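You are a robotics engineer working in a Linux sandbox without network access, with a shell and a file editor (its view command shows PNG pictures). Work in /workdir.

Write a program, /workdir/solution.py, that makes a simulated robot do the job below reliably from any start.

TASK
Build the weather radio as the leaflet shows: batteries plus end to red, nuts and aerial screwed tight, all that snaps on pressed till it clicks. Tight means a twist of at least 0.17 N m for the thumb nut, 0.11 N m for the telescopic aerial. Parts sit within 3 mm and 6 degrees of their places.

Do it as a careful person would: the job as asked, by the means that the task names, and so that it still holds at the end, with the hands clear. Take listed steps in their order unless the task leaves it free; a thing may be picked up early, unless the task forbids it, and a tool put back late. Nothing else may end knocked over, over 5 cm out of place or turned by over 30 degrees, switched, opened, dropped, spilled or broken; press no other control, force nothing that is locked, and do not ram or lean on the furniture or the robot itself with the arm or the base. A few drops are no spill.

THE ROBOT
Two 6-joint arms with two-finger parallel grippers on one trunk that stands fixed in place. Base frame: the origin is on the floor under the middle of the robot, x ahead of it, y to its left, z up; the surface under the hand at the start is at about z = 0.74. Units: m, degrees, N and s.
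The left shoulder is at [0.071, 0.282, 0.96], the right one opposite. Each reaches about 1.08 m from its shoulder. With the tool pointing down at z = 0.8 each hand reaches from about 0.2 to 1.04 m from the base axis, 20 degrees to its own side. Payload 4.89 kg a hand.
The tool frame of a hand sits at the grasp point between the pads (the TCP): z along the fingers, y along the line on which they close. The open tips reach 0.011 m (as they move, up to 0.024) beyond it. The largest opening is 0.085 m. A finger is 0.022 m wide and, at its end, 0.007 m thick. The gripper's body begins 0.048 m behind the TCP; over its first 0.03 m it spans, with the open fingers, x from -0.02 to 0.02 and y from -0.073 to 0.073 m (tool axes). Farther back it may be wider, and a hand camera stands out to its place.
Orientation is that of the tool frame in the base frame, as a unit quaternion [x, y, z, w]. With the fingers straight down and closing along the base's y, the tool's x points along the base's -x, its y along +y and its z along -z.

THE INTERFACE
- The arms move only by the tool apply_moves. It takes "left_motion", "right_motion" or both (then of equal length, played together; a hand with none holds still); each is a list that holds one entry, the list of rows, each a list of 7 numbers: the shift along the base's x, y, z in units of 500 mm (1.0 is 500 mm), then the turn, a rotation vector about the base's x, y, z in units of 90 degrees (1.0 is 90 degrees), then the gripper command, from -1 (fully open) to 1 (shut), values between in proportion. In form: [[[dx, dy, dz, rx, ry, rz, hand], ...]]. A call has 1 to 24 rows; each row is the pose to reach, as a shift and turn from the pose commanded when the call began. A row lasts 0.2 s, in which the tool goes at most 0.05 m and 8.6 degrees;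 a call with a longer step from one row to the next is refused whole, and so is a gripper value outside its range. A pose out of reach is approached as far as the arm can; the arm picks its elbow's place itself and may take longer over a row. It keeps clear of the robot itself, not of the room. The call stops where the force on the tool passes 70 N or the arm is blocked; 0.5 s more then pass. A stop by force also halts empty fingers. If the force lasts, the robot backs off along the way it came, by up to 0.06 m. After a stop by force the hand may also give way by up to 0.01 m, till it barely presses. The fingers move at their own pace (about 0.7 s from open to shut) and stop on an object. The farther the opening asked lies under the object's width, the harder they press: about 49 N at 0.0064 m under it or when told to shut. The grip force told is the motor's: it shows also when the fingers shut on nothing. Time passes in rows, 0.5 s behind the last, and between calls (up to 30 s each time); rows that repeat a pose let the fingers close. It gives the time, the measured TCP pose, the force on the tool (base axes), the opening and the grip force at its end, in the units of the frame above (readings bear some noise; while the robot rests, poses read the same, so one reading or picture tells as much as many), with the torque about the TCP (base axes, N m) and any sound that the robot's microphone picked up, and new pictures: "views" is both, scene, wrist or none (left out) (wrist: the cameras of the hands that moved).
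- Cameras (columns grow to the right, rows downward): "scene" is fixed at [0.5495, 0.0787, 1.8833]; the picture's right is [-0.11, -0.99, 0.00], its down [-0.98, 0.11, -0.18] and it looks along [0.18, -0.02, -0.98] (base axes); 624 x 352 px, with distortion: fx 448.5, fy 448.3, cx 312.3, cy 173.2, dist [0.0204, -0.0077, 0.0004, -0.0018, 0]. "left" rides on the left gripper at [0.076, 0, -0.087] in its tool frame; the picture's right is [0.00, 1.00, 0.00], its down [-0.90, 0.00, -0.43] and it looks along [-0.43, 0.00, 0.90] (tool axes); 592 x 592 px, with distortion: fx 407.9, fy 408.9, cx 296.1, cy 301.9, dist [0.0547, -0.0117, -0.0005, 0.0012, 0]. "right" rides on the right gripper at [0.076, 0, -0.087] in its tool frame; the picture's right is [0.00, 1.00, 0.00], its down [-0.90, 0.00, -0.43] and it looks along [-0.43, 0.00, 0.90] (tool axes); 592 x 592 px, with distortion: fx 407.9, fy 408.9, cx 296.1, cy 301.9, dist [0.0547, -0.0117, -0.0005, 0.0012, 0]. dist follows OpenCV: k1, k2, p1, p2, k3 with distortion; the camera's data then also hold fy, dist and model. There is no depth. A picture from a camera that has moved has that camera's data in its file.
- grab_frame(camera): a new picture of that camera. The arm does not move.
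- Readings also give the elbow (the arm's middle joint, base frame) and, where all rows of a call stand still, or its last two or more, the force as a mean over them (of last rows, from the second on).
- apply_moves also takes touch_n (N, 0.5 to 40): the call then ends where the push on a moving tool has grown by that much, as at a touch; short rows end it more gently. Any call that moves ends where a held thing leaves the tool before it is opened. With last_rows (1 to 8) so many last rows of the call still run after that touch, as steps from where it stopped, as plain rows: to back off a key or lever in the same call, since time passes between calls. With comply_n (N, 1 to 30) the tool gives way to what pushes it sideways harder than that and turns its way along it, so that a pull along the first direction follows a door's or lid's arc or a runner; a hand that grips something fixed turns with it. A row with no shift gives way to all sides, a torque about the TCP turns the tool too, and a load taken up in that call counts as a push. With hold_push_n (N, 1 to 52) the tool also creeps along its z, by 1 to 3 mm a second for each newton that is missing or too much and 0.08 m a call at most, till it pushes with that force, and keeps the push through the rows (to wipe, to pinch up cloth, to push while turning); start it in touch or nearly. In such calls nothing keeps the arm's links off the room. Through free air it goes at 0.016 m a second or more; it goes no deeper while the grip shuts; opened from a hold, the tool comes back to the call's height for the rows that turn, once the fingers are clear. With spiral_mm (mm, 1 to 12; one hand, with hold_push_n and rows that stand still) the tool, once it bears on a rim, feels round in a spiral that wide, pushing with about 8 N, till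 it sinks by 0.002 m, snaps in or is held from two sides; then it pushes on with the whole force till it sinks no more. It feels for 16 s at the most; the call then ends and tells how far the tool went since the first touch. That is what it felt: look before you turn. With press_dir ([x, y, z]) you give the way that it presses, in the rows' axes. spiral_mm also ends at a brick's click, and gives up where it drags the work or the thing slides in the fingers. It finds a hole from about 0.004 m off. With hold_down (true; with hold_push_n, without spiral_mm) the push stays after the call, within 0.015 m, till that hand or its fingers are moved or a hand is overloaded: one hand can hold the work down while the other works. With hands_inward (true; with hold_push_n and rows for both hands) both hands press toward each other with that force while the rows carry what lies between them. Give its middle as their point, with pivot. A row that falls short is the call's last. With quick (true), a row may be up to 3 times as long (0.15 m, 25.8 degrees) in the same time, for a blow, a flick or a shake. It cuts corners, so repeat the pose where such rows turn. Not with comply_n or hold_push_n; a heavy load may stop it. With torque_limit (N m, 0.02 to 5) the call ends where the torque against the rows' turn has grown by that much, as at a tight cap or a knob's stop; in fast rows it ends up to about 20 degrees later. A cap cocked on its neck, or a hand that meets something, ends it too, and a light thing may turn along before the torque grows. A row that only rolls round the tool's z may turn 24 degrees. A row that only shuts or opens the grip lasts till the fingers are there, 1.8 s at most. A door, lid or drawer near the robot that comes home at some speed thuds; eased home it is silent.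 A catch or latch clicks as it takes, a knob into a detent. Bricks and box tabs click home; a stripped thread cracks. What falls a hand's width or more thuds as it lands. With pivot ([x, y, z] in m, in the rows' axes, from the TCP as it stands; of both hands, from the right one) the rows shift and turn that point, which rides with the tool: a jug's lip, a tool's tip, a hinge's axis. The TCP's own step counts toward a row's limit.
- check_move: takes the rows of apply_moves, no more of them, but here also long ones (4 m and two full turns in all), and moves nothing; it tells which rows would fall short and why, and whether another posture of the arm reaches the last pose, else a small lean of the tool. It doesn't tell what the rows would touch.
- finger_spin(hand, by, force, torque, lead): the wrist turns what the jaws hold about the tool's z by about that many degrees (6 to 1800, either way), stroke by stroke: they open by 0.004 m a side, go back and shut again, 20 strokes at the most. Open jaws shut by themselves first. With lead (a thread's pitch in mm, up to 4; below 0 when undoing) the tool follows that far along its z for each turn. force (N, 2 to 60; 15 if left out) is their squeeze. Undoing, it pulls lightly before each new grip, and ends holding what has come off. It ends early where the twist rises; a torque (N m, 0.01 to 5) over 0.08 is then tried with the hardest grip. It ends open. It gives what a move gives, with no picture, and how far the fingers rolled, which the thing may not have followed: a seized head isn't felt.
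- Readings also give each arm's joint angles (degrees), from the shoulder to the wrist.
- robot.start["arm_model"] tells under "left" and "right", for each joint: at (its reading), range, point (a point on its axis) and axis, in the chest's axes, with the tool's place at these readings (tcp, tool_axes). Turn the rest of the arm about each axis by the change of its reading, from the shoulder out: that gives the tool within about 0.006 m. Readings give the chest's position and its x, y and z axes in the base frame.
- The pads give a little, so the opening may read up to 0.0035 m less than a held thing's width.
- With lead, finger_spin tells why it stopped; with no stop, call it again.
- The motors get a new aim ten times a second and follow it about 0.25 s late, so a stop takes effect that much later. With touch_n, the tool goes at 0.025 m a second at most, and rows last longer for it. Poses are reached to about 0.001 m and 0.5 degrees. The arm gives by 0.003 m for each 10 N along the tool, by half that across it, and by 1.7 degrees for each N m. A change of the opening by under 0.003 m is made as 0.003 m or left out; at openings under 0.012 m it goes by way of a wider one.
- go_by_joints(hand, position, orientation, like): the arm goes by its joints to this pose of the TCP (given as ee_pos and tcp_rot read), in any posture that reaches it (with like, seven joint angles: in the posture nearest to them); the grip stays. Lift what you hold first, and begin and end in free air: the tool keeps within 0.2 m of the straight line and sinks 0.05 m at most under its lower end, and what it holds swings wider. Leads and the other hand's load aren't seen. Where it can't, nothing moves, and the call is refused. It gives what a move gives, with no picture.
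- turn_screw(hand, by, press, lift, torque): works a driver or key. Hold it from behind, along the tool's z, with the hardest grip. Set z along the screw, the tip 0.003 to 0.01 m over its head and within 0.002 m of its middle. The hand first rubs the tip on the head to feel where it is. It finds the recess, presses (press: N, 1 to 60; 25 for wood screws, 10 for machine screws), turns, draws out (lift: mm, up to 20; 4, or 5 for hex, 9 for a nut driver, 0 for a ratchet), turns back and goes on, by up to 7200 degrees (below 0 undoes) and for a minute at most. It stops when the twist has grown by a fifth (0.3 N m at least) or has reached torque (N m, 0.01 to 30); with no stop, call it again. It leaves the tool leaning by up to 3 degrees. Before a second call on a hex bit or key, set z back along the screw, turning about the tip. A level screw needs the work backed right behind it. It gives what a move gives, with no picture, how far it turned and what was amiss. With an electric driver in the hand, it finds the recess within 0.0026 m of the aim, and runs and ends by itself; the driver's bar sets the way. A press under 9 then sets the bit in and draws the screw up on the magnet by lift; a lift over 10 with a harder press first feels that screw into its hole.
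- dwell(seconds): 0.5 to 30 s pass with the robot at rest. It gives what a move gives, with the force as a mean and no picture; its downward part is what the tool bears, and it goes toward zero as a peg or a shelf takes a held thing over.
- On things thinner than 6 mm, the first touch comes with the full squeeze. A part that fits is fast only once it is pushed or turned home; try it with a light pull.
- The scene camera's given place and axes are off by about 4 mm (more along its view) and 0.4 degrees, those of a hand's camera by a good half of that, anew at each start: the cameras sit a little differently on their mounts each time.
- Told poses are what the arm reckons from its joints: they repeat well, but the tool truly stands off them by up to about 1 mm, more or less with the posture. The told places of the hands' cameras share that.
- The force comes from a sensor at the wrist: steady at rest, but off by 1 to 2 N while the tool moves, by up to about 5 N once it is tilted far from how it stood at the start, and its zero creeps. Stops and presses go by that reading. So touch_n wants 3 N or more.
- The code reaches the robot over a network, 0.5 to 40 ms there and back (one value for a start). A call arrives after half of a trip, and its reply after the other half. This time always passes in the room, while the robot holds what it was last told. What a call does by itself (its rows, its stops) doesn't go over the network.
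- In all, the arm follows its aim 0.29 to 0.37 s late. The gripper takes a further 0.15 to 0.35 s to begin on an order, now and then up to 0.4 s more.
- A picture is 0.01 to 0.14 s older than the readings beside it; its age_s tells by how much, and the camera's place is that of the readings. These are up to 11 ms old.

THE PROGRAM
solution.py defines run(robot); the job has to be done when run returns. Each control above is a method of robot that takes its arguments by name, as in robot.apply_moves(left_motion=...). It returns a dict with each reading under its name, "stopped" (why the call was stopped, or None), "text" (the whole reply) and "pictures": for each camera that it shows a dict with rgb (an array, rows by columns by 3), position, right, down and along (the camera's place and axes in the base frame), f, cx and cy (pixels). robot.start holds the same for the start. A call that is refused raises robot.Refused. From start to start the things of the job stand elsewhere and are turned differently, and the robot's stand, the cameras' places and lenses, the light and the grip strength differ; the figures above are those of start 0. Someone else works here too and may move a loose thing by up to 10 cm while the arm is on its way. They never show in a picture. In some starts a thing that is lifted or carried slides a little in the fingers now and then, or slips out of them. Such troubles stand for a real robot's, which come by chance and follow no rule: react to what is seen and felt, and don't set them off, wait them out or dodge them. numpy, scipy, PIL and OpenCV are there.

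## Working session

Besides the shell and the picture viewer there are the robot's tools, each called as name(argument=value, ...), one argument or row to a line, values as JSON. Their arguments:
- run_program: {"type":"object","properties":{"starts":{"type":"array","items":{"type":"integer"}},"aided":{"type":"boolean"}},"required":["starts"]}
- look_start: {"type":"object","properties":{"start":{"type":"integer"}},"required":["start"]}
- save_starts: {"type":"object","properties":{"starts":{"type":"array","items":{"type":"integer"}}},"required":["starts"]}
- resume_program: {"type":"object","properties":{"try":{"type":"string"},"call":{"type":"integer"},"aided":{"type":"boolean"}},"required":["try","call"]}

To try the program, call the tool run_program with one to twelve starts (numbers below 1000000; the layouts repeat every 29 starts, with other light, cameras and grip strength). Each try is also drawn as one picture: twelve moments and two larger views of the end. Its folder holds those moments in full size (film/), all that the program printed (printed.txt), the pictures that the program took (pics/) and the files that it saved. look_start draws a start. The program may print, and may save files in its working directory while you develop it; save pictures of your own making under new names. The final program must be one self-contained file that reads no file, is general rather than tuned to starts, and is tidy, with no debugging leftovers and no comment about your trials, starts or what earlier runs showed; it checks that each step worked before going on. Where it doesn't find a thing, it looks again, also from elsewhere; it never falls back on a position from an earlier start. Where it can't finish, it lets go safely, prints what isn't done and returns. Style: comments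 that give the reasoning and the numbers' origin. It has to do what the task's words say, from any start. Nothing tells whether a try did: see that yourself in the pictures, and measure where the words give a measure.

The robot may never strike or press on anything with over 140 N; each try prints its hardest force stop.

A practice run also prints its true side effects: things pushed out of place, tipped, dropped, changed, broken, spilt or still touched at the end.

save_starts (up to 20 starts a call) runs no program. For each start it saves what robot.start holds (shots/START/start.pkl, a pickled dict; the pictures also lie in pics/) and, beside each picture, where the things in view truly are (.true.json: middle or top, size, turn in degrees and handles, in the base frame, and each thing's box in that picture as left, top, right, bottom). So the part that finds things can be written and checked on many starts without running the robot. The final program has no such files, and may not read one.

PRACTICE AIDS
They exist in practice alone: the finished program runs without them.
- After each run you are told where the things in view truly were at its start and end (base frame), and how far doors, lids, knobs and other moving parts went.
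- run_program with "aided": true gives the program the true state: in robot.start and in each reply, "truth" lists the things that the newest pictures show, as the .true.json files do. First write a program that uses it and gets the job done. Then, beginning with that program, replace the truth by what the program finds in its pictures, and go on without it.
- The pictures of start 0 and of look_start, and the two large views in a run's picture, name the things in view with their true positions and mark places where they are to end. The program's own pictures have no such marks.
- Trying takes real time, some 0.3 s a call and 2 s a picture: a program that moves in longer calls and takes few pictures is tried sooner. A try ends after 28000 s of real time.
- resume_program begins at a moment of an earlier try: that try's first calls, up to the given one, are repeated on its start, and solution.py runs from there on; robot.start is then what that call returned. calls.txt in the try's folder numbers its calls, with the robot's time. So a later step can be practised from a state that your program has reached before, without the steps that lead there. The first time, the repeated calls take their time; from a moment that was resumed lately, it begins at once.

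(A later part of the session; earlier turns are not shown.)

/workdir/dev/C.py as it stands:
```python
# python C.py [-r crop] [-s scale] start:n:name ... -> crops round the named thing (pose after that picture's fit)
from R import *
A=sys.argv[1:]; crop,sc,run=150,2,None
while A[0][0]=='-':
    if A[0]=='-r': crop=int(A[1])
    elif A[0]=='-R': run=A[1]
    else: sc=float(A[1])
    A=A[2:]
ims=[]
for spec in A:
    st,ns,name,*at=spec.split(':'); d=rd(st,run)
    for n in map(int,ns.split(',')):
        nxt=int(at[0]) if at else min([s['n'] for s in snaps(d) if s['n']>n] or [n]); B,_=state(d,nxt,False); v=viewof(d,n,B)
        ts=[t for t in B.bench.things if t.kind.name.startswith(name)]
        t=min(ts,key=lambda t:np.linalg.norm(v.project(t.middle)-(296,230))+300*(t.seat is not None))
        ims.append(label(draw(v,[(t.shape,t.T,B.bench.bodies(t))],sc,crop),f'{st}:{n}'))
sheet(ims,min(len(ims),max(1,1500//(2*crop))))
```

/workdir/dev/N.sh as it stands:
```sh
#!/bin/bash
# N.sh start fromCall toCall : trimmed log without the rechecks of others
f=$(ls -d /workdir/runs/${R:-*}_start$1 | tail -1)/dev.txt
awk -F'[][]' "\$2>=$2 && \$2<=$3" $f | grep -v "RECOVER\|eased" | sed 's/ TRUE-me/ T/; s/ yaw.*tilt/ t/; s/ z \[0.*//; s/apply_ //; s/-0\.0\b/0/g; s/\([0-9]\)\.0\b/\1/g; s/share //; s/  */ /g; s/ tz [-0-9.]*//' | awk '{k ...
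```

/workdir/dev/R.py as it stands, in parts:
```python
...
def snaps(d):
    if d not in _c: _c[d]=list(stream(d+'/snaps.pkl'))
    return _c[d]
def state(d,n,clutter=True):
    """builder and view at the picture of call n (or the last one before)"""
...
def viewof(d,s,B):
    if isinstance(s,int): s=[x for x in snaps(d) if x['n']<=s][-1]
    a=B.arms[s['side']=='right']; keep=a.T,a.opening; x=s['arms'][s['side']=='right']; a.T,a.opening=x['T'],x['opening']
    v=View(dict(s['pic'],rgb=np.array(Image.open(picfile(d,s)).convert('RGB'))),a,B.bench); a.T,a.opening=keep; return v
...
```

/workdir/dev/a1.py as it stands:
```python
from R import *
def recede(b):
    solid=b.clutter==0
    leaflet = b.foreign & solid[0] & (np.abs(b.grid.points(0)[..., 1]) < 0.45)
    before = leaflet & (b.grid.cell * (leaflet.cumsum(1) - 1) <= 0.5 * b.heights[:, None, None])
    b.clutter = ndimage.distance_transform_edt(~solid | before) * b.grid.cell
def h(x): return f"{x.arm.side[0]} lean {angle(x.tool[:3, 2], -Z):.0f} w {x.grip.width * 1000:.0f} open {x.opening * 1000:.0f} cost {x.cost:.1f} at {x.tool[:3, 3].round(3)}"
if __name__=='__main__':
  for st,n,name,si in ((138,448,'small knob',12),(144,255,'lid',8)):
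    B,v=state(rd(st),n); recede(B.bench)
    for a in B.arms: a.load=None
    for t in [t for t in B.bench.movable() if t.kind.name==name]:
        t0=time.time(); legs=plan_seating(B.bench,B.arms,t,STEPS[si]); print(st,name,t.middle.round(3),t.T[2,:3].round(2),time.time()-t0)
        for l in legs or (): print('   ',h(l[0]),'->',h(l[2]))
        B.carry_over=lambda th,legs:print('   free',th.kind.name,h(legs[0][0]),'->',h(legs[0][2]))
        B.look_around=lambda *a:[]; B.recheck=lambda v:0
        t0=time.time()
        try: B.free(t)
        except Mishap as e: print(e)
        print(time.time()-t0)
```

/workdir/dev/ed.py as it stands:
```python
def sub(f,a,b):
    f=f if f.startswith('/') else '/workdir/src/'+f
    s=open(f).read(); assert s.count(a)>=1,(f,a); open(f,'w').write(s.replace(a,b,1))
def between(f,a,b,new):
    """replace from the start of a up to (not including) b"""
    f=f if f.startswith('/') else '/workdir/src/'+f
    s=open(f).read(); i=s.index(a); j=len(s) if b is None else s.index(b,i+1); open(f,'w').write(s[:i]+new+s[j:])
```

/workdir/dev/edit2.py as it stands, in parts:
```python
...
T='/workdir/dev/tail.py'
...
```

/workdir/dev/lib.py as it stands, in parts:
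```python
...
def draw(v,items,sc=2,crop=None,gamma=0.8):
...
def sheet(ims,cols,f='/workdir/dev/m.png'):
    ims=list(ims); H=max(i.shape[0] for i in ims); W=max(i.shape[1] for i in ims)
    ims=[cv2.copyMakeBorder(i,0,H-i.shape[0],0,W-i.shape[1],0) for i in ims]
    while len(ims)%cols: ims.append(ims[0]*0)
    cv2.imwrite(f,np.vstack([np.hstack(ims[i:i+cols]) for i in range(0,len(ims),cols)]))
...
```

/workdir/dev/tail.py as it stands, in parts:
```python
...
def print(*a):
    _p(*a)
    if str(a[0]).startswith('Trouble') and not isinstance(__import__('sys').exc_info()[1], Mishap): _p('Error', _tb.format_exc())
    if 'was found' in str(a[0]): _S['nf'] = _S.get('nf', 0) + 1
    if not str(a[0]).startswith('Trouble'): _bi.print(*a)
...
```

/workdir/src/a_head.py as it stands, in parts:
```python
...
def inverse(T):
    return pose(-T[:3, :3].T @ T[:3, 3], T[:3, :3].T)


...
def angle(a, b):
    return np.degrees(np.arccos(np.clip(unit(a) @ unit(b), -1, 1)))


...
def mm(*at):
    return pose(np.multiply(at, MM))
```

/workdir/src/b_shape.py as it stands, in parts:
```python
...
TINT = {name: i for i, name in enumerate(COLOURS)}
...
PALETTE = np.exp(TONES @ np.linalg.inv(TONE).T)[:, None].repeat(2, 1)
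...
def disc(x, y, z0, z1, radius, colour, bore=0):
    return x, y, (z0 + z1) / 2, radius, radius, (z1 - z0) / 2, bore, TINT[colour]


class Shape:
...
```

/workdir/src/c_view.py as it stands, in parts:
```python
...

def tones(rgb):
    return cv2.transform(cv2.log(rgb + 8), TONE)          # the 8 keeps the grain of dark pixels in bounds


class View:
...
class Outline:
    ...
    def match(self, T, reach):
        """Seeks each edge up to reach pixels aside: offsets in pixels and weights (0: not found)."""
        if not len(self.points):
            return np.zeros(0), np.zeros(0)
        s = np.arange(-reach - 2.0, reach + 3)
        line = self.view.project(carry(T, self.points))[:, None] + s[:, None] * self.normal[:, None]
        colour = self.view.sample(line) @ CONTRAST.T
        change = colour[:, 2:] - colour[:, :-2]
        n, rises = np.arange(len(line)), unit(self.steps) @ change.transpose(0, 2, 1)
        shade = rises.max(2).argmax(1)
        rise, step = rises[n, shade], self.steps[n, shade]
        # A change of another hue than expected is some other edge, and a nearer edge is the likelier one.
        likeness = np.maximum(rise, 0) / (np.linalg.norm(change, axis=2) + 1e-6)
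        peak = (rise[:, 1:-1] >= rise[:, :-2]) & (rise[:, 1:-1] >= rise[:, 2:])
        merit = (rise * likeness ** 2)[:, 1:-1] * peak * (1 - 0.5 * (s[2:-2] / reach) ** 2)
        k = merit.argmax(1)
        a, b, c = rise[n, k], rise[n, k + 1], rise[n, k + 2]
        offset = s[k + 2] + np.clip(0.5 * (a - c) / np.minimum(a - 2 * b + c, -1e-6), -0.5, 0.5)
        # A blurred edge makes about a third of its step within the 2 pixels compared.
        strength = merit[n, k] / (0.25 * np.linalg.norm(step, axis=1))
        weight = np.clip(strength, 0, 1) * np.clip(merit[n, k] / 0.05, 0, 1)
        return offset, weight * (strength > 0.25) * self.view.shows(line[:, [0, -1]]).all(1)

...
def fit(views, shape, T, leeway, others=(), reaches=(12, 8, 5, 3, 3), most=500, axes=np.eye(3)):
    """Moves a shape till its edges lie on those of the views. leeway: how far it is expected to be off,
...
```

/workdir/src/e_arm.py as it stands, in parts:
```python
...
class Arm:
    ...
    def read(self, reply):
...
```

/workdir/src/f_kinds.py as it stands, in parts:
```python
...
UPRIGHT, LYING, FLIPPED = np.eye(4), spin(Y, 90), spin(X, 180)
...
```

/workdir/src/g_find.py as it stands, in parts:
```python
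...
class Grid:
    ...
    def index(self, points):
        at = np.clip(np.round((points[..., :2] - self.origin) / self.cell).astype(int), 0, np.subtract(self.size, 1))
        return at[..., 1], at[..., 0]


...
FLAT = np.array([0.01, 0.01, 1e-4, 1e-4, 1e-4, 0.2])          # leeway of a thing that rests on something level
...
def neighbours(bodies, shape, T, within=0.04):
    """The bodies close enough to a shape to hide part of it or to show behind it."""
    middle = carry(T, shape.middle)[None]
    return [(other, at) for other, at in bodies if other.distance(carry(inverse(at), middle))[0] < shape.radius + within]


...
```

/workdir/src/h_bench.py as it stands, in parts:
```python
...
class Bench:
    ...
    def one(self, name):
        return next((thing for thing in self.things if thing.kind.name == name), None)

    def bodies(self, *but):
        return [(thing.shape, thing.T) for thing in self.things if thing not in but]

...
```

View /workdir/dev/m.png

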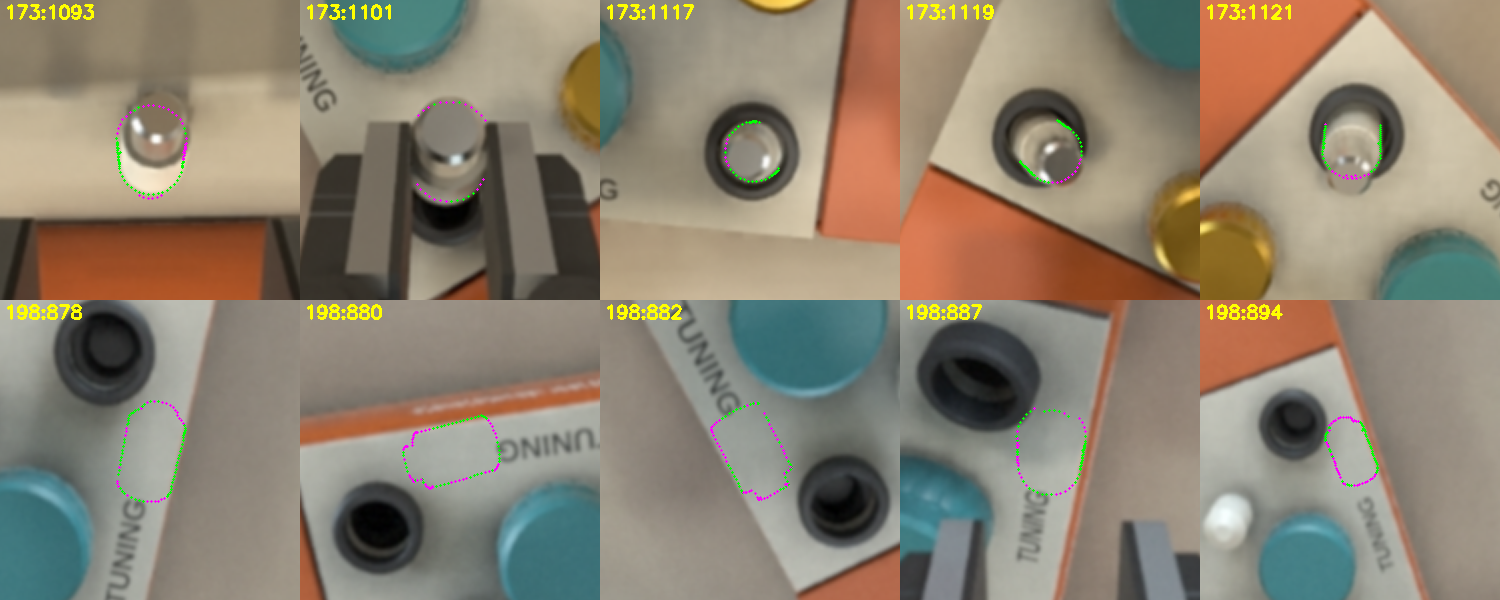

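```bash
cd /workdir/dev; cat > e.py <<'E'
from ed import *
sub('c_view.py',"""        return offset, weight * (strength > 0.25) * self""","""        found = (strength > 0.25) & (merit[n, k] > GRAIN)
        return offset, weight * found * self""")
sub('c_view.py',"\n\n\ndef tones","\nGRAIN = 0.012                                 # a picture's grain makes steps up to this\n\n\ndef tones")
E
python e.py; cat > a9.py <<'E'
import lib,re
from a5 import *
def mk(c): return Shape(disc(0, 0, 0, 12, 4.6, c), disc(0, 0, 12, 29.3, 6.8, 'glass'), disc(0, 0, 29.3, 32.7, 4.2, 'glass'), spacing=1)
cases=[]
for st in (172,173,175,195,198,199,200,176):
    d=rd(st); L=open(d+'/dev.txt').read()
    for m in re.finditer(r'\[(\d+)\]   refit bulb 1 .*\n\[(\d+)\]   refit bulb 2',L):
        n1,n2=int(m[1]),int(m[2]); nx=min(s['n'] for s in snaps(d) if s['n']>n2)
        B,_=state(d,n2,False); t=B.bench.one('bulb'); V=[viewof(d,n,B) for n in (n1,n2)]; near=neighbours(B.bench.bodies(t),t.shape,t.T)
        out=[]
        for g in (0,0.012,0.02):
            lib.GRAIN=g
            for c in ('steel','chrome'):
                sh=mk(c); out.append('%.2f/%.2f'%tuple(fit(V,sh,T,FLAT,near)[1] for T in (t.T,t.T@mm(0,0,43)@FLIPPED)))
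        print(st,n2,'lean %2.0f'%angle(B.arms[V[0].arm.side=='right'].T[:3,2],-Z),*out)
E
OPENBLAS_NUM_THREADS=1 python a9.py
```

```text
172 677 lean 45 0.89/0.60 0.91/0.65 0.89/0.60 0.91/0.64 0.89/0.57 0.91/0.61
173 1038 lean 23 0.73/0.43 0.72/0.53 0.67/0.44 0.72/0.52 0.64/0.42 0.70/0.48
173 1067 lean 43 0.69/0.55 0.68/0.68 0.69/0.55 0.68/0.68 0.69/0.54 0.68/0.68
173 1093 lean 45 0.56/0.53 0.58/0.54 0.56/0.53 0.58/0.54 0.56/0.53 0.57/0.53
175 1127 lean  0 0.67/0.52 0.90/0.56 0.66/0.51 0.90/0.56 0.64/0.50 0.90/0.54
175 1144 lean 45 0.81/0.58 0.71/0.57 0.80/0.52 0.71/0.57 0.74/0.50 0.69/0.56
195 611 lean 23 0.81/0.57 0.86/0.62 0.78/0.56 0.86/0.61 0.77/0.55 0.86/0.61
195 632 lean  0 0.62/0.42 0.71/0.44 0.61/0.42 0.71/0.44 0.59/0.42 0.70/0.44
195 648 lean 45 0.82/0.59 0.84/0.65 0.81/0.56 0.84/0.62 0.80/0.54 0.83/0.60
198 861 lean 23 0.56/0.44 0.62/0.50 0.52/0.43 0.61/0.50 0.51/0.41 0.59/0.47
198 887 lean 26 0.62/0.38 0.62/0.45 0.48/0.30 0.48/0.36 0.43/0.25 0.43/0.32
199 737 lean 45 0.78/0.51 0.80/0.62 0.78/0.49 0.80/0.59 0.77/0.48 0.80/0.57
200 719 lean 45 0.37/0.34 0.41/0.49 0.38/0.34 0.41/0.49 0.36/0.33 0.40/0.48
176 54 lean  0 0.72/0.52 0.81/0.55 0.69/0.51 0.80/0.54 0.67/0.51 0.79/0.53
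```

```bash
cd /workdir/dev; ./N.sh 200 712 730 | head; OPENBLAS_NUM_THREADS=1 python C.py -s 3 200:717,719:bulb 173:1083,1085,1087:bulb:1091 198:861:bulb 175:1127,1144:bulb 195:632:bulb 173:1067:bulb
```

```text
[714] STEP 15 bulb cpu 93 t 1675
[714] take bulb r lean 45 w 14 open 36 cost 1.3 at [0.696 -0.255 0.766]
[717] refit bulb 1 0.46 [-1.1 -3.3 0][0 0 -3.5] 
[719] refit bulb 2 0.41 [2 -1.4 0][0 0 7.9] 
[721] gripped 13.7 F [-1.6 0.4 -0.5]
[722] sight 0.19 [0.5 0.2 0][0 0 0] 
[723] insert bulb r lean 45 w 14 open 36 cost 1.3 at [0.748 -0.07 0.819]
[727] refit chassis 1 0.78 [0.3 -0.3 0][0 0 -0.1] 
[730] lowered True [-0.4 0.2 -2.7][0.1 -0.4 0] F [1.7 0.1 1.7] []
```

View /workdir/dev/m.png

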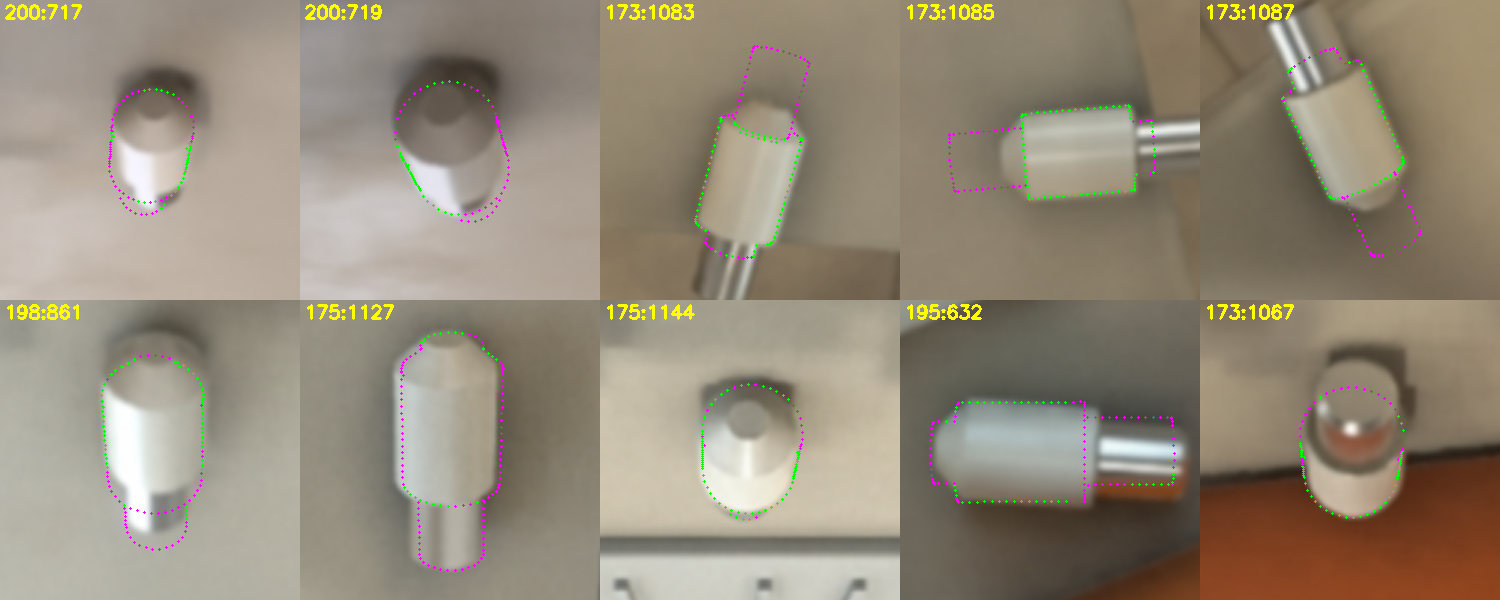

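```bash
cd /workdir/dev; cat > a9.py <<'E'
import lib,re
from a5 import *
def mk(c): return Shape(disc(0, 0, 0, 12, 4.6, c), disc(0, 0, 12, 29.3, 6.8, 'glass'), disc(0, 0, 29.3, 32.7, 4.2, 'glass'), spacing=1)
P0=PALETTE.copy()
for st in (172,173,175,195,198,199,200,176):
    d=rd(st); L=open(d+'/dev.txt').read(); N=[s['n'] for s in snaps(d)]
    for m in re.finditer(r'\[(\d+)\]   (refit bulb 2 .*\n(?=.*(?:gripped|touch))|examined bulb)',L):
        n2=int(m[1]); k=2+('exam' in m[2]); ns=N[N.index(n2)-k+1:][:k]
        B,_=state(d,ns[0] if k==2 else N[N.index(n2)+1],False); t=B.bench.one('bulb'); V=[viewof(d,n,B) for n in ns]; near=neighbours(B.bench.bodies(t),t.shape,t.T)
        out=[]
        for dark,c in ((1,'steel'),(1,'chrome'),(0.6,'chrome')):
            PALETTE[:]=P0; PALETTE[TINT['glass'],1]*=dark
            sh=mk(c); F=[fit(V,sh,T,FLAT,near) for T in (t.T,t.T@mm(0,0,41.3)@FLIPPED)]
            out.append('%.2f/%.2f (%.2f) %4.1f |'%(F[0][1],F[1][1],fit(V[-1:],sh,F[0][0],FLAT/10,near,[3])[1],(inverse(t.T)@F[0][0])[2,3]*1000))
        print(st,'%4d'%n2,'lean %2.0f'%angle(B.arms[V[0].arm.side=='right'].T[:3,2],-Z) if k==2 else 'examine',*out)
E
OPENBLAS_NUM_THREADS=1 python a9.py
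```

```text
172  677 lean 45 0.89/0.60 (0.92)  0.6 | 0.91/0.64 (0.95)  0.7 | 0.86/0.60 (0.87)  0.9 |
173 1038 lean 23 0.68/0.44 (0.66) -0.7 | 0.72/0.57 (0.71) -0.7 | 0.71/0.48 (0.67) -0.7 |
173 1061 examine 0.57/0.54 (0.62)  0.1 | 0.60/0.64 (0.65)  0.1 | 0.59/0.64 (0.65)  0.0 |
173 1067 lean 45 0.60/0.54 (0.62)  0.4 | 0.58/0.68 (0.59)  1.2 | 0.66/0.69 (0.65)  1.7 |
173 1087 examine 0.53/0.65 (0.56) -0.1 | 0.57/0.74 (0.59) -0.1 | 0.57/0.74 (0.61) -0.1 |
173 1093 lean 45 0.56/0.53 (0.61) -0.7 | 0.58/0.54 (0.64)  0.3 | 0.58/0.48 (0.58)  0.2 |
175 1127 lean  0 0.66/0.51 (0.67)  0.1 | 0.90/0.55 (0.94)  0.1 | 0.90/0.53 (0.93)  0.1 |
175 1144 lean 45 0.53/0.42 (0.55)  1.4 | 0.51/0.59 (0.54)  1.6 | 0.56/0.55 (0.57)  2.5 |
195  611 lean 23 0.79/0.55 (0.79) -0.7 | 0.86/0.61 (0.89) -0.7 | 0.84/0.61 (0.86) -0.7 |
195  628 examine 0.51/0.38 (0.51)  0.1 | 0.64/0.40 (0.67)  0.2 | 0.63/0.40 (0.67)  0.2 |
195  632 lean  0 0.60/0.44 (0.61) -0.2 | 0.71/0.44 (0.76) -0.1 | 0.71/0.44 (0.77) -0.1 |
195  648 lean 45 0.82/0.56 (0.88) -0.4 | 0.84/0.62 (0.92) -0.2 | 0.78/0.60 (0.82)  0.5 |
198  861 lean 23 0.63/0.42 (0.61) -2.1 | 0.77/0.51 (0.75) -2.1 | 0.76/0.51 (0.77) -2.1 |
198  882 examine 0.44/0.29 (0.36) -0.1 | 0.44/0.36 (0.35)  0.0 | 0.44/0.34 (0.35)  0.0 |
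198  887 lean 24 0.48/0.29 (0.46)  3.7 | 0.48/0.34 (0.46)  3.7 | 0.47/0.31 (0.44)  3.7 |
199  737 lean 45 0.78/0.49 (0.81) -1.6 | 0.81/0.59 (0.82) -1.4 | 0.76/0.55 (0.74) -1.4 |
200  719 lean 45 0.37/0.34 (0.37) -4.4 | 0.41/0.49 (0.38) -3.1 | 0.47/0.49 (0.51)  0.3 |
176   54 lean  0 0.69/0.51 (0.73) -0.4 | 0.80/0.54 (0.79) -0.3 | 0.79/0.54 (0.79) -0.3 |
176   73 examine 0.63/0.44 (0.65)  0.1 | 0.77/0.45 (0.75)  0.1 | 0.78/0.44 (0.73)  0.1 |
```

```bash
cd /workdir/dev; cat > b1.py <<'E'
import lib,re
from a5 import *
def mk(p):
    b0,rb,g0,rg,g1,rm,t1,rt=p
    return Shape(disc(0, 0, b0, g0, rb, 'chrome'), disc(0, 0, g0, g1, rg, 'glass'), disc(0,0,g1,(g1+t1)/2,rm,'glass'),disc(0, 0, (g1+t1)/2, t1, rt, 'glass'), spacing=1)
C=[]
for st,n2,k,flip in ((195,628,3,0),(176,73,3,0),(173,1087,3,1),(173,1061,3,1),(175,1127,2,0),(195,632,2,0),(176,54,2,0)):
    d=rd(st); N=[s['n'] for s in snaps(d)]; ns=N[N.index(n2)-k+1:][:k]
    B,_=state(d,n2 if k==2 else N[N.index(n2)+1],False); t=B.bench.one('bulb'); V=[viewof(d,n,B) for n in ns]; near=neighbours(B.bench.bodies(t),t.shape,t.T)
    T=t.T@mm(0,0,41.3)@FLIPPED if flip else t.T
    C.append([V,fit(V,t.shape,T,FLAT,near)[0],near])
def score(p):
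    sh=mk(p); return np.array([fit(V,sh,T,FLAT,near,(4,3))[1] for V,T,near in C])
p=np.array([0,4.6,12,6.8,29.3,5.2,32.7,3.2]); best=score(p).mean(); print(best)
for it in range(2):
  for i in range(8):
    for s in (1,-1):
        while True:
            q=p.copy(); q[i]+=s*(0.2 if i%2 else 0.4); sc=score(q).mean()
            if sc>best+1e-3: p,best=q,sc
            else: break
  print(p,best,score(p).round(2))
sh=mk(p); sheet([draw(v,[(sh,fit(V,sh,T,FLAT,near,(4,3))[0],near)],3,150) for V,T,near in C[:5] for v in V[-2:]],5)
E
OPENBLAS_NUM_THREADS=1 python b1.py
```

```text
0.7447120515998968
[ 0.   4.6 11.6  6.8 29.3  5.2 32.7  3.4] 0.7571126432091697 [0.62 0.79 0.76 0.63 0.91 0.76 0.83]
[ 0.   4.6 11.6  6.8 29.3  5.2 32.7  3.4] 0.7571126432091697 [0.62 0.79 0.76 0.63 0.91 0.76 0.83]
```

View /workdir/dev/m.png

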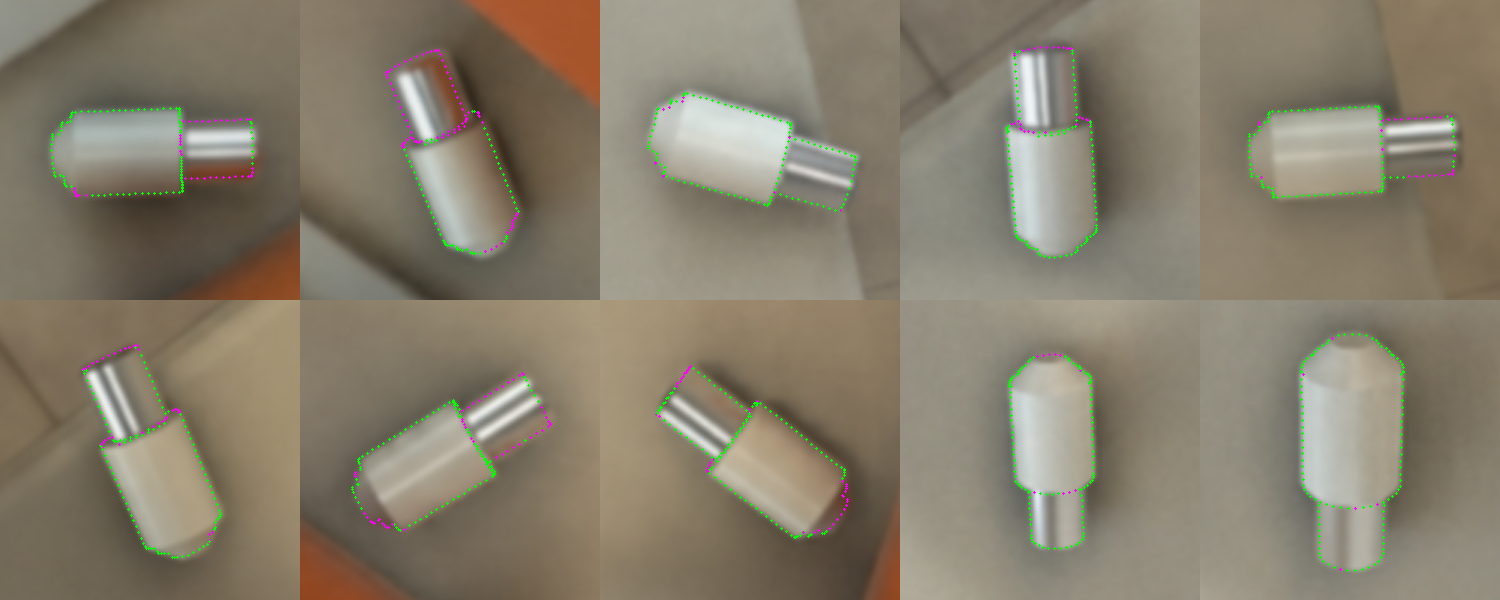

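```bash
cd /workdir/dev; ls; wc -l src/*.py; cat src/a_head.py src/b_shape.py
```

```text
C.py
G0.pkl
L.sh
M0.pkl
M1.pkl
N.sh
R.py
S.sh
a1.py
a2.py
a3.py
a4.py
a5.py
a6.py
a7.py
a8.py
a9.py
b1.py
ba.py
ba2.py
base.py
ch.pkl
crop.py
data.py
e.py
e1.py
e10.py
e2.py
e3.py
e4.py
e5.py
e6.py
e7.py
e8.py
e9.py
ed.py
edit1.py
edit2.py
edit3.py
geo.py
lib.py
m.png
m1.png
mk.py
mont.py
mos.py
ortho.py
p1.py
p2.py
p3.py
p4.py
p5.py
p6.py
q1.py
q2.py
q3.py
q4.py
q5.py
q6.py
q7.py
q8.py
q9.py
rows.pkl
s1.py
s2.py
s3.py
s4.py
s5.py
s6.py
s7.py
s8.py
shapes0.py
side.py
sol_keep.py
src_bak1
src_bak2
src_bak3
src_bak4
stats.py
t1.py
t2.py
t3.py
t4.py
t5.py
t6.py
tail.py
truth.pkl
v.py
x.py
z1.py
z2.py
z3.py
z4.py
z5.py
z6.py
z7.pywc: 'src/*.py': No such file or directory
cat: src/a_head.py: No such file or directory
cat: src/b_shape.py: No such file or directory
```

```bash
cd /workdir/dev; cat src/c_view.py src/d_parts.py
```

```text
cat: src/c_view.py: No such file or directory
cat: src/d_parts.py: No such file or directory
```

```bash
cd /workdir; ls; wc -l src/*.py; cat src/a_head.py src/b_shape.py
```

```text
dev
pics
runs
shots
solution.py
src
start0
    72 src/a_head.py
   132 src/b_shape.py
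   242 src/c_view.py
    63 src/d_parts.py
   188 src/e_arm.py
   161 src/f_kinds.py
   135 src/g_find.py
   143 src/h_bench.py
   164 src/i_plan.py
   257 src/j_eyes.py
   375 src/k_job.py
  1932 total
"""Builds the weather radio of the leaflet with two arms and their hand cameras."""
import collections
import functools
import itertools
import re

import cv2
import numpy as np
from scipy import ndimage
from scipy.sparse import csgraph
from scipy.spatial.transform import Rotation

MM = 0.001
TABLE = 0.74                                  # height of the work top, from the robot's description
X, Y, Z = np.eye(3)


# ---------------------------------------------------------------------------------------------
# Poses: 4 x 4 matrices, metres
# ---------------------------------------------------------------------------------------------

def pose(at=(0, 0, 0), turn=None):
    T = np.eye(4)
    T[:3, 3] = at
    if turn is not None:
        T[:3, :3] = turn
    return T


def spin(axis, degrees):
    """A turn about an axis through the origin."""
    return pose(turn=Rotation.from_rotvec(np.radians(degrees) * np.asarray(axis, float)).as_matrix())


def inverse(T):
    return pose(-T[:3, :3].T @ T[:3, 3], T[:3, :3].T)


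def carry(T, points):
    return np.asarray(points) @ T[:3, :3].T + T[:3, 3]


def unit(v):
    return v / np.maximum(np.linalg.norm(v, axis=-1, keepdims=True), 1e-12)


def twisted(T, twist, about):
    """T shifted by twist[:3] and turned by the rotation vector twist[3:] about a point."""
    return pose(about + twist[:3], Rotation.from_rotvec(twist[3:]).as_matrix()) @ pose(-about) @ T


def turn_between(A, B):
    """The rotation vector, in base axes and degrees, that takes pose A to pose B."""
    return Rotation.from_matrix(B[:3, :3] @ A[:3, :3].T).as_rotvec(degrees=True)


def angle(a, b):
    return np.degrees(np.arccos(np.clip(unit(a) @ unit(b), -1, 1)))


def raised(T, height):
    return pose(height * Z) @ T


def backed(T, distance):
    """A tool pose drawn back along its fingers."""
    return T @ pose(-distance * Z)


def mm(*at):
    return pose(np.multiply(at, MM))


# ---------------------------------------------------------------------------------------------
# Shapes: unions of boxes and upright cylinders, given in mm
# ---------------------------------------------------------------------------------------------

# A tone is the log of brightness, of red over green and of yellow over blue, each relative to the work
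# top beside it; that takes out the light and the camera's cast. Listed: the usual tone and its spread.
TONE = np.float32([[1 / 3, 1 / 3, 1 / 3], [1, -1, 0], [0.5, 0.5, -1]])
COLOURS = {
    'top': (-0.03, 0.01, 0.01, 0.25, 0.06, 0.08), 'hole': (-0.7, 0, 0, 0.5, 0.3, 0.3),
    'black': (-1.05, -0.04, -0.12, 0.35, 0.12, 0.2), 'grey': (0.04, -0.05, -0.14, 0.15, 0.04, 0.06),
    'steel': (-0.12, -0.04, -0.11, 0.5, 0.07, 0.1), 'white': (0.25, -0.03, -0.1, 0.2, 0.05, 0.08),
    'cream': (0.18, -0.03, -0.06, 0.12, 0.04, 0.05), 'wood': (-0.12, 0.2, 0.42, 0.25, 0.07, 0.12),
    'orange': (-0.55, 0.68, 0.75, 0.45, 0.17, 0.27), 'red': (-0.9, 1.2, 0.7, 0.45, 0.28, 0.25),
    'yellow': (-0.35, 0.18, 1.05, 0.35, 0.12, 0.35), 'brass': (-0.5, 0.18, 0.95, 0.55, 0.12, 0.35),
    'copper': (-0.75, 0.55, 0.98, 0.5, 0.17, 0.35), 'green': (-0.9, -0.48, -0.05, 0.35, 0.22, 0.12),
    'teal': (-0.42, -0.62, -0.47, 0.35, 0.17, 0.14), 'blue': (-0.55, -0.34, -0.6, 0.35, 0.15, 0.2),
    'purple': (-0.45, 0.15, -0.48, 0.5, 0.15, 0.22), 'glass': (0.25, -0.04, -0.08, 0.14, 0.04, 0.06),
    'chrome': (-0.3, -0.03, -0.08, 0.7, 0.08, 0.12),
}
TINT = {name: i for i, name in enumerate(COLOURS)}
TONES, SPREADS = np.hsplit(np.float32(list(COLOURS.values())), 2)
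PALETTE = np.exp(TONES @ np.linalg.inv(TONE).T)[:, None].repeat(2, 1)
PALETTE[TINT['chrome']] *= [[0.65], [1.9]]    # a mirror may be dark or bright; other colours have one shade


def box(x, y, z0, z1, length, width, colour):
    return x, y, (z0 + z1) / 2, length / 2, width / 2, (z1 - z0) / 2, -1, TINT[colour]


def disc(x, y, z0, z1, radius, colour, bore=0):
    return x, y, (z0 + z1) / 2, radius, radius, (z1 - z0) / 2, bore, TINT[colour]


class Shape:
    def __init__(self, *solids, spacing=1.5):
        self.solids = table = np.array(solids, float)
        self.centre, self.half = table[:, :3] * MM, table[:, 3:6] * MM
        self.round, self.bore = table[:, 6] >= 0, np.maximum(table[:, 6], 0) * MM
        self.tint = table[:, 7].astype(int)
        self.low, self.high = (self.centre - self.half).min(0), (self.centre + self.half).max(0)
        self.middle, self.radius = (self.low + self.high) / 2, np.linalg.norm(self.high - self.low) / 2
        ring = np.array([(np.cos(a), np.sin(a), end) for a in np.arange(12) * np.pi / 6 for end in (-1, 1)])
        self.corners = self.centre[:, None] + self.half[:, None] * np.where(
            self.round[:, None, None], ring, np.sign(ring + 1e-9))
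        self.spacing = spacing * MM
        self._sample_edges()

    def joined(self, other, shift):
        """This shape and another one, shifted against it, as one."""
        return Shape(*self.solids, *(other.solids + np.r_[shift / MM, np.zeros(5)]), spacing=self.spacing / MM)

    def _steps(self, half):
        n = int(2 * half / self.spacing)
        return (np.arange(n) + 0.5) / max(n, 1) * 2 - 1

    def _sample_edges(self):
        """Edge samples as rows (solid, offset in half sizes, direction), and those on cylinder flanks."""
        rims, flanks = [], []
        for i, half in enumerate(self.half):
            if self.round[i]:
                for size in {1.0, self.bore[i] / half[0]} - {0.0}:
                    a = np.pi * self._steps(np.pi * half[0] * size)
                    rims += [(i, size * c, size * s, end, -s, c, 0)
                             for c, s in zip(np.cos(a), np.sin(a)) for end in (-1, 1)]
                flanks += [(i, side, t) for side in (-1, 1) for t in self._steps(half[2])]
            else:
                for k, a, b in itertools.product(range(3), (-1, 1), (-1, 1)):
                    rims += [(i, *np.roll((t, a, b), k), *np.eye(3)[k]) for t in self._steps(half[k])]
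        self.rims, self.flanks = np.array(rims).reshape(-1, 7), np.array(flanks).reshape(-1, 3)

    def edges(self, eye):
        """Points, directions and solids of all that can show as an edge from the eye (own frame)."""
        i, j = self.rims[:, 0].astype(int), self.flanks[:, 0].astype(int)
        towards = (eye - self.centre[j]) * (1, 1, 0)
        near = np.minimum(self.half[j, :1] / np.maximum(np.linalg.norm(towards, axis=1, keepdims=True), 1e-9), 1)
        towards = unit(towards)
        grazing = near * towards + np.sqrt(1 - near ** 2) * np.cross(Z, towards) * self.flanks[:, 1:2]
        grazing[:, 2] = self.flanks[:, 2]
        solid = np.r_[i, j]
        return (self.centre[solid] + self.half[solid] * np.r_[self.rims[:, 1:4], grazing],
                np.r_[self.rims[:, 4:], np.tile(Z, (len(j), 1))], solid)

    def cast(self, eye, rays):
        """For unit rays from the eye (own frame): distance to the first solid (inf if none), and which."""
        depth, first = np.full(len(rays), np.inf), np.zeros(len(rays), int)
        to_middle = self.middle - eye
        close = np.flatnonzero(to_middle @ to_middle - (rays @ to_middle) ** 2 < self.radius ** 2)
        if not len(close):
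            return depth, first
        d = rays[close].astype(np.float32)
        d[d == 0] = 1e-9
        o, half = (eye - self.centre).astype(np.float32), self.half.astype(np.float32)
        enter, leave = np.float32(0), np.float32(np.inf)
        for k in range(3):
            mid, span = -o[:, k] / d[:, k:k + 1], half[:, k] / np.abs(d[:, k:k + 1])
            enter, leave = np.maximum(enter, mid - span), np.minimum(leave, mid + span)
        c = self.round
        flat = (d[:, :2] ** 2).sum(1, keepdims=True)
        mid = -(d[:, :2] @ o[c, :2].T) / flat
        miss = (d[:, :1] * o[c, 1] - d[:, 1:2] * o[c, 0]) ** 2 / flat
        outer, inner = (np.sqrt(np.maximum(r ** 2 - miss, 0) / flat) for r in (half[c, 0], self.bore[c]))
        t = np.maximum(enter[:, c], mid - outer)
        enter[:, c] = np.where(np.abs(t - mid) < inner, mid + inner, t)
        leave[:, c] = np.minimum(leave[:, c], mid + outer)
        enter[enter >= leave] = np.inf
        depth[close], first[close] = enter.min(1), enter.argmin(1)
        return depth, first

    def block(self):
        """Points that fill the box around the shape, at most 2 cm apart."""
        sides = [np.linspace(low, high, int((high - low) / 0.02) + 2) for low, high in zip(self.low, self.high)]
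        return np.array(list(itertools.product(*sides)))

    def wire(self):
        """Up to 300 points along its edges."""
        rims = self.rims[::len(self.rims) // 300 + 1]
        return self.centre[rims[:, 0].astype(int)] + self.half[rims[:, 0].astype(int)] * rims[:, 1:4]

    def distance(self, points):
        """Distance of points (own frame) from the shape; negative inside."""
        q = np.abs(points[:, None] - self.centre)
        across = np.hypot(q[:, self.round, 0], q[:, self.round, 1])
        q -= self.half
        ring = self.bore[self.round] > 0
        q[:, self.round, 0] = np.maximum(across - self.half[self.round, 0],
                                         np.where(ring, self.bore[self.round] - across, -1))
        q[:, self.round, 1] = -1
        return (np.linalg.norm(np.maximum(q, 0), axis=2) + np.minimum(q.max(2), 0)).min(1)
```

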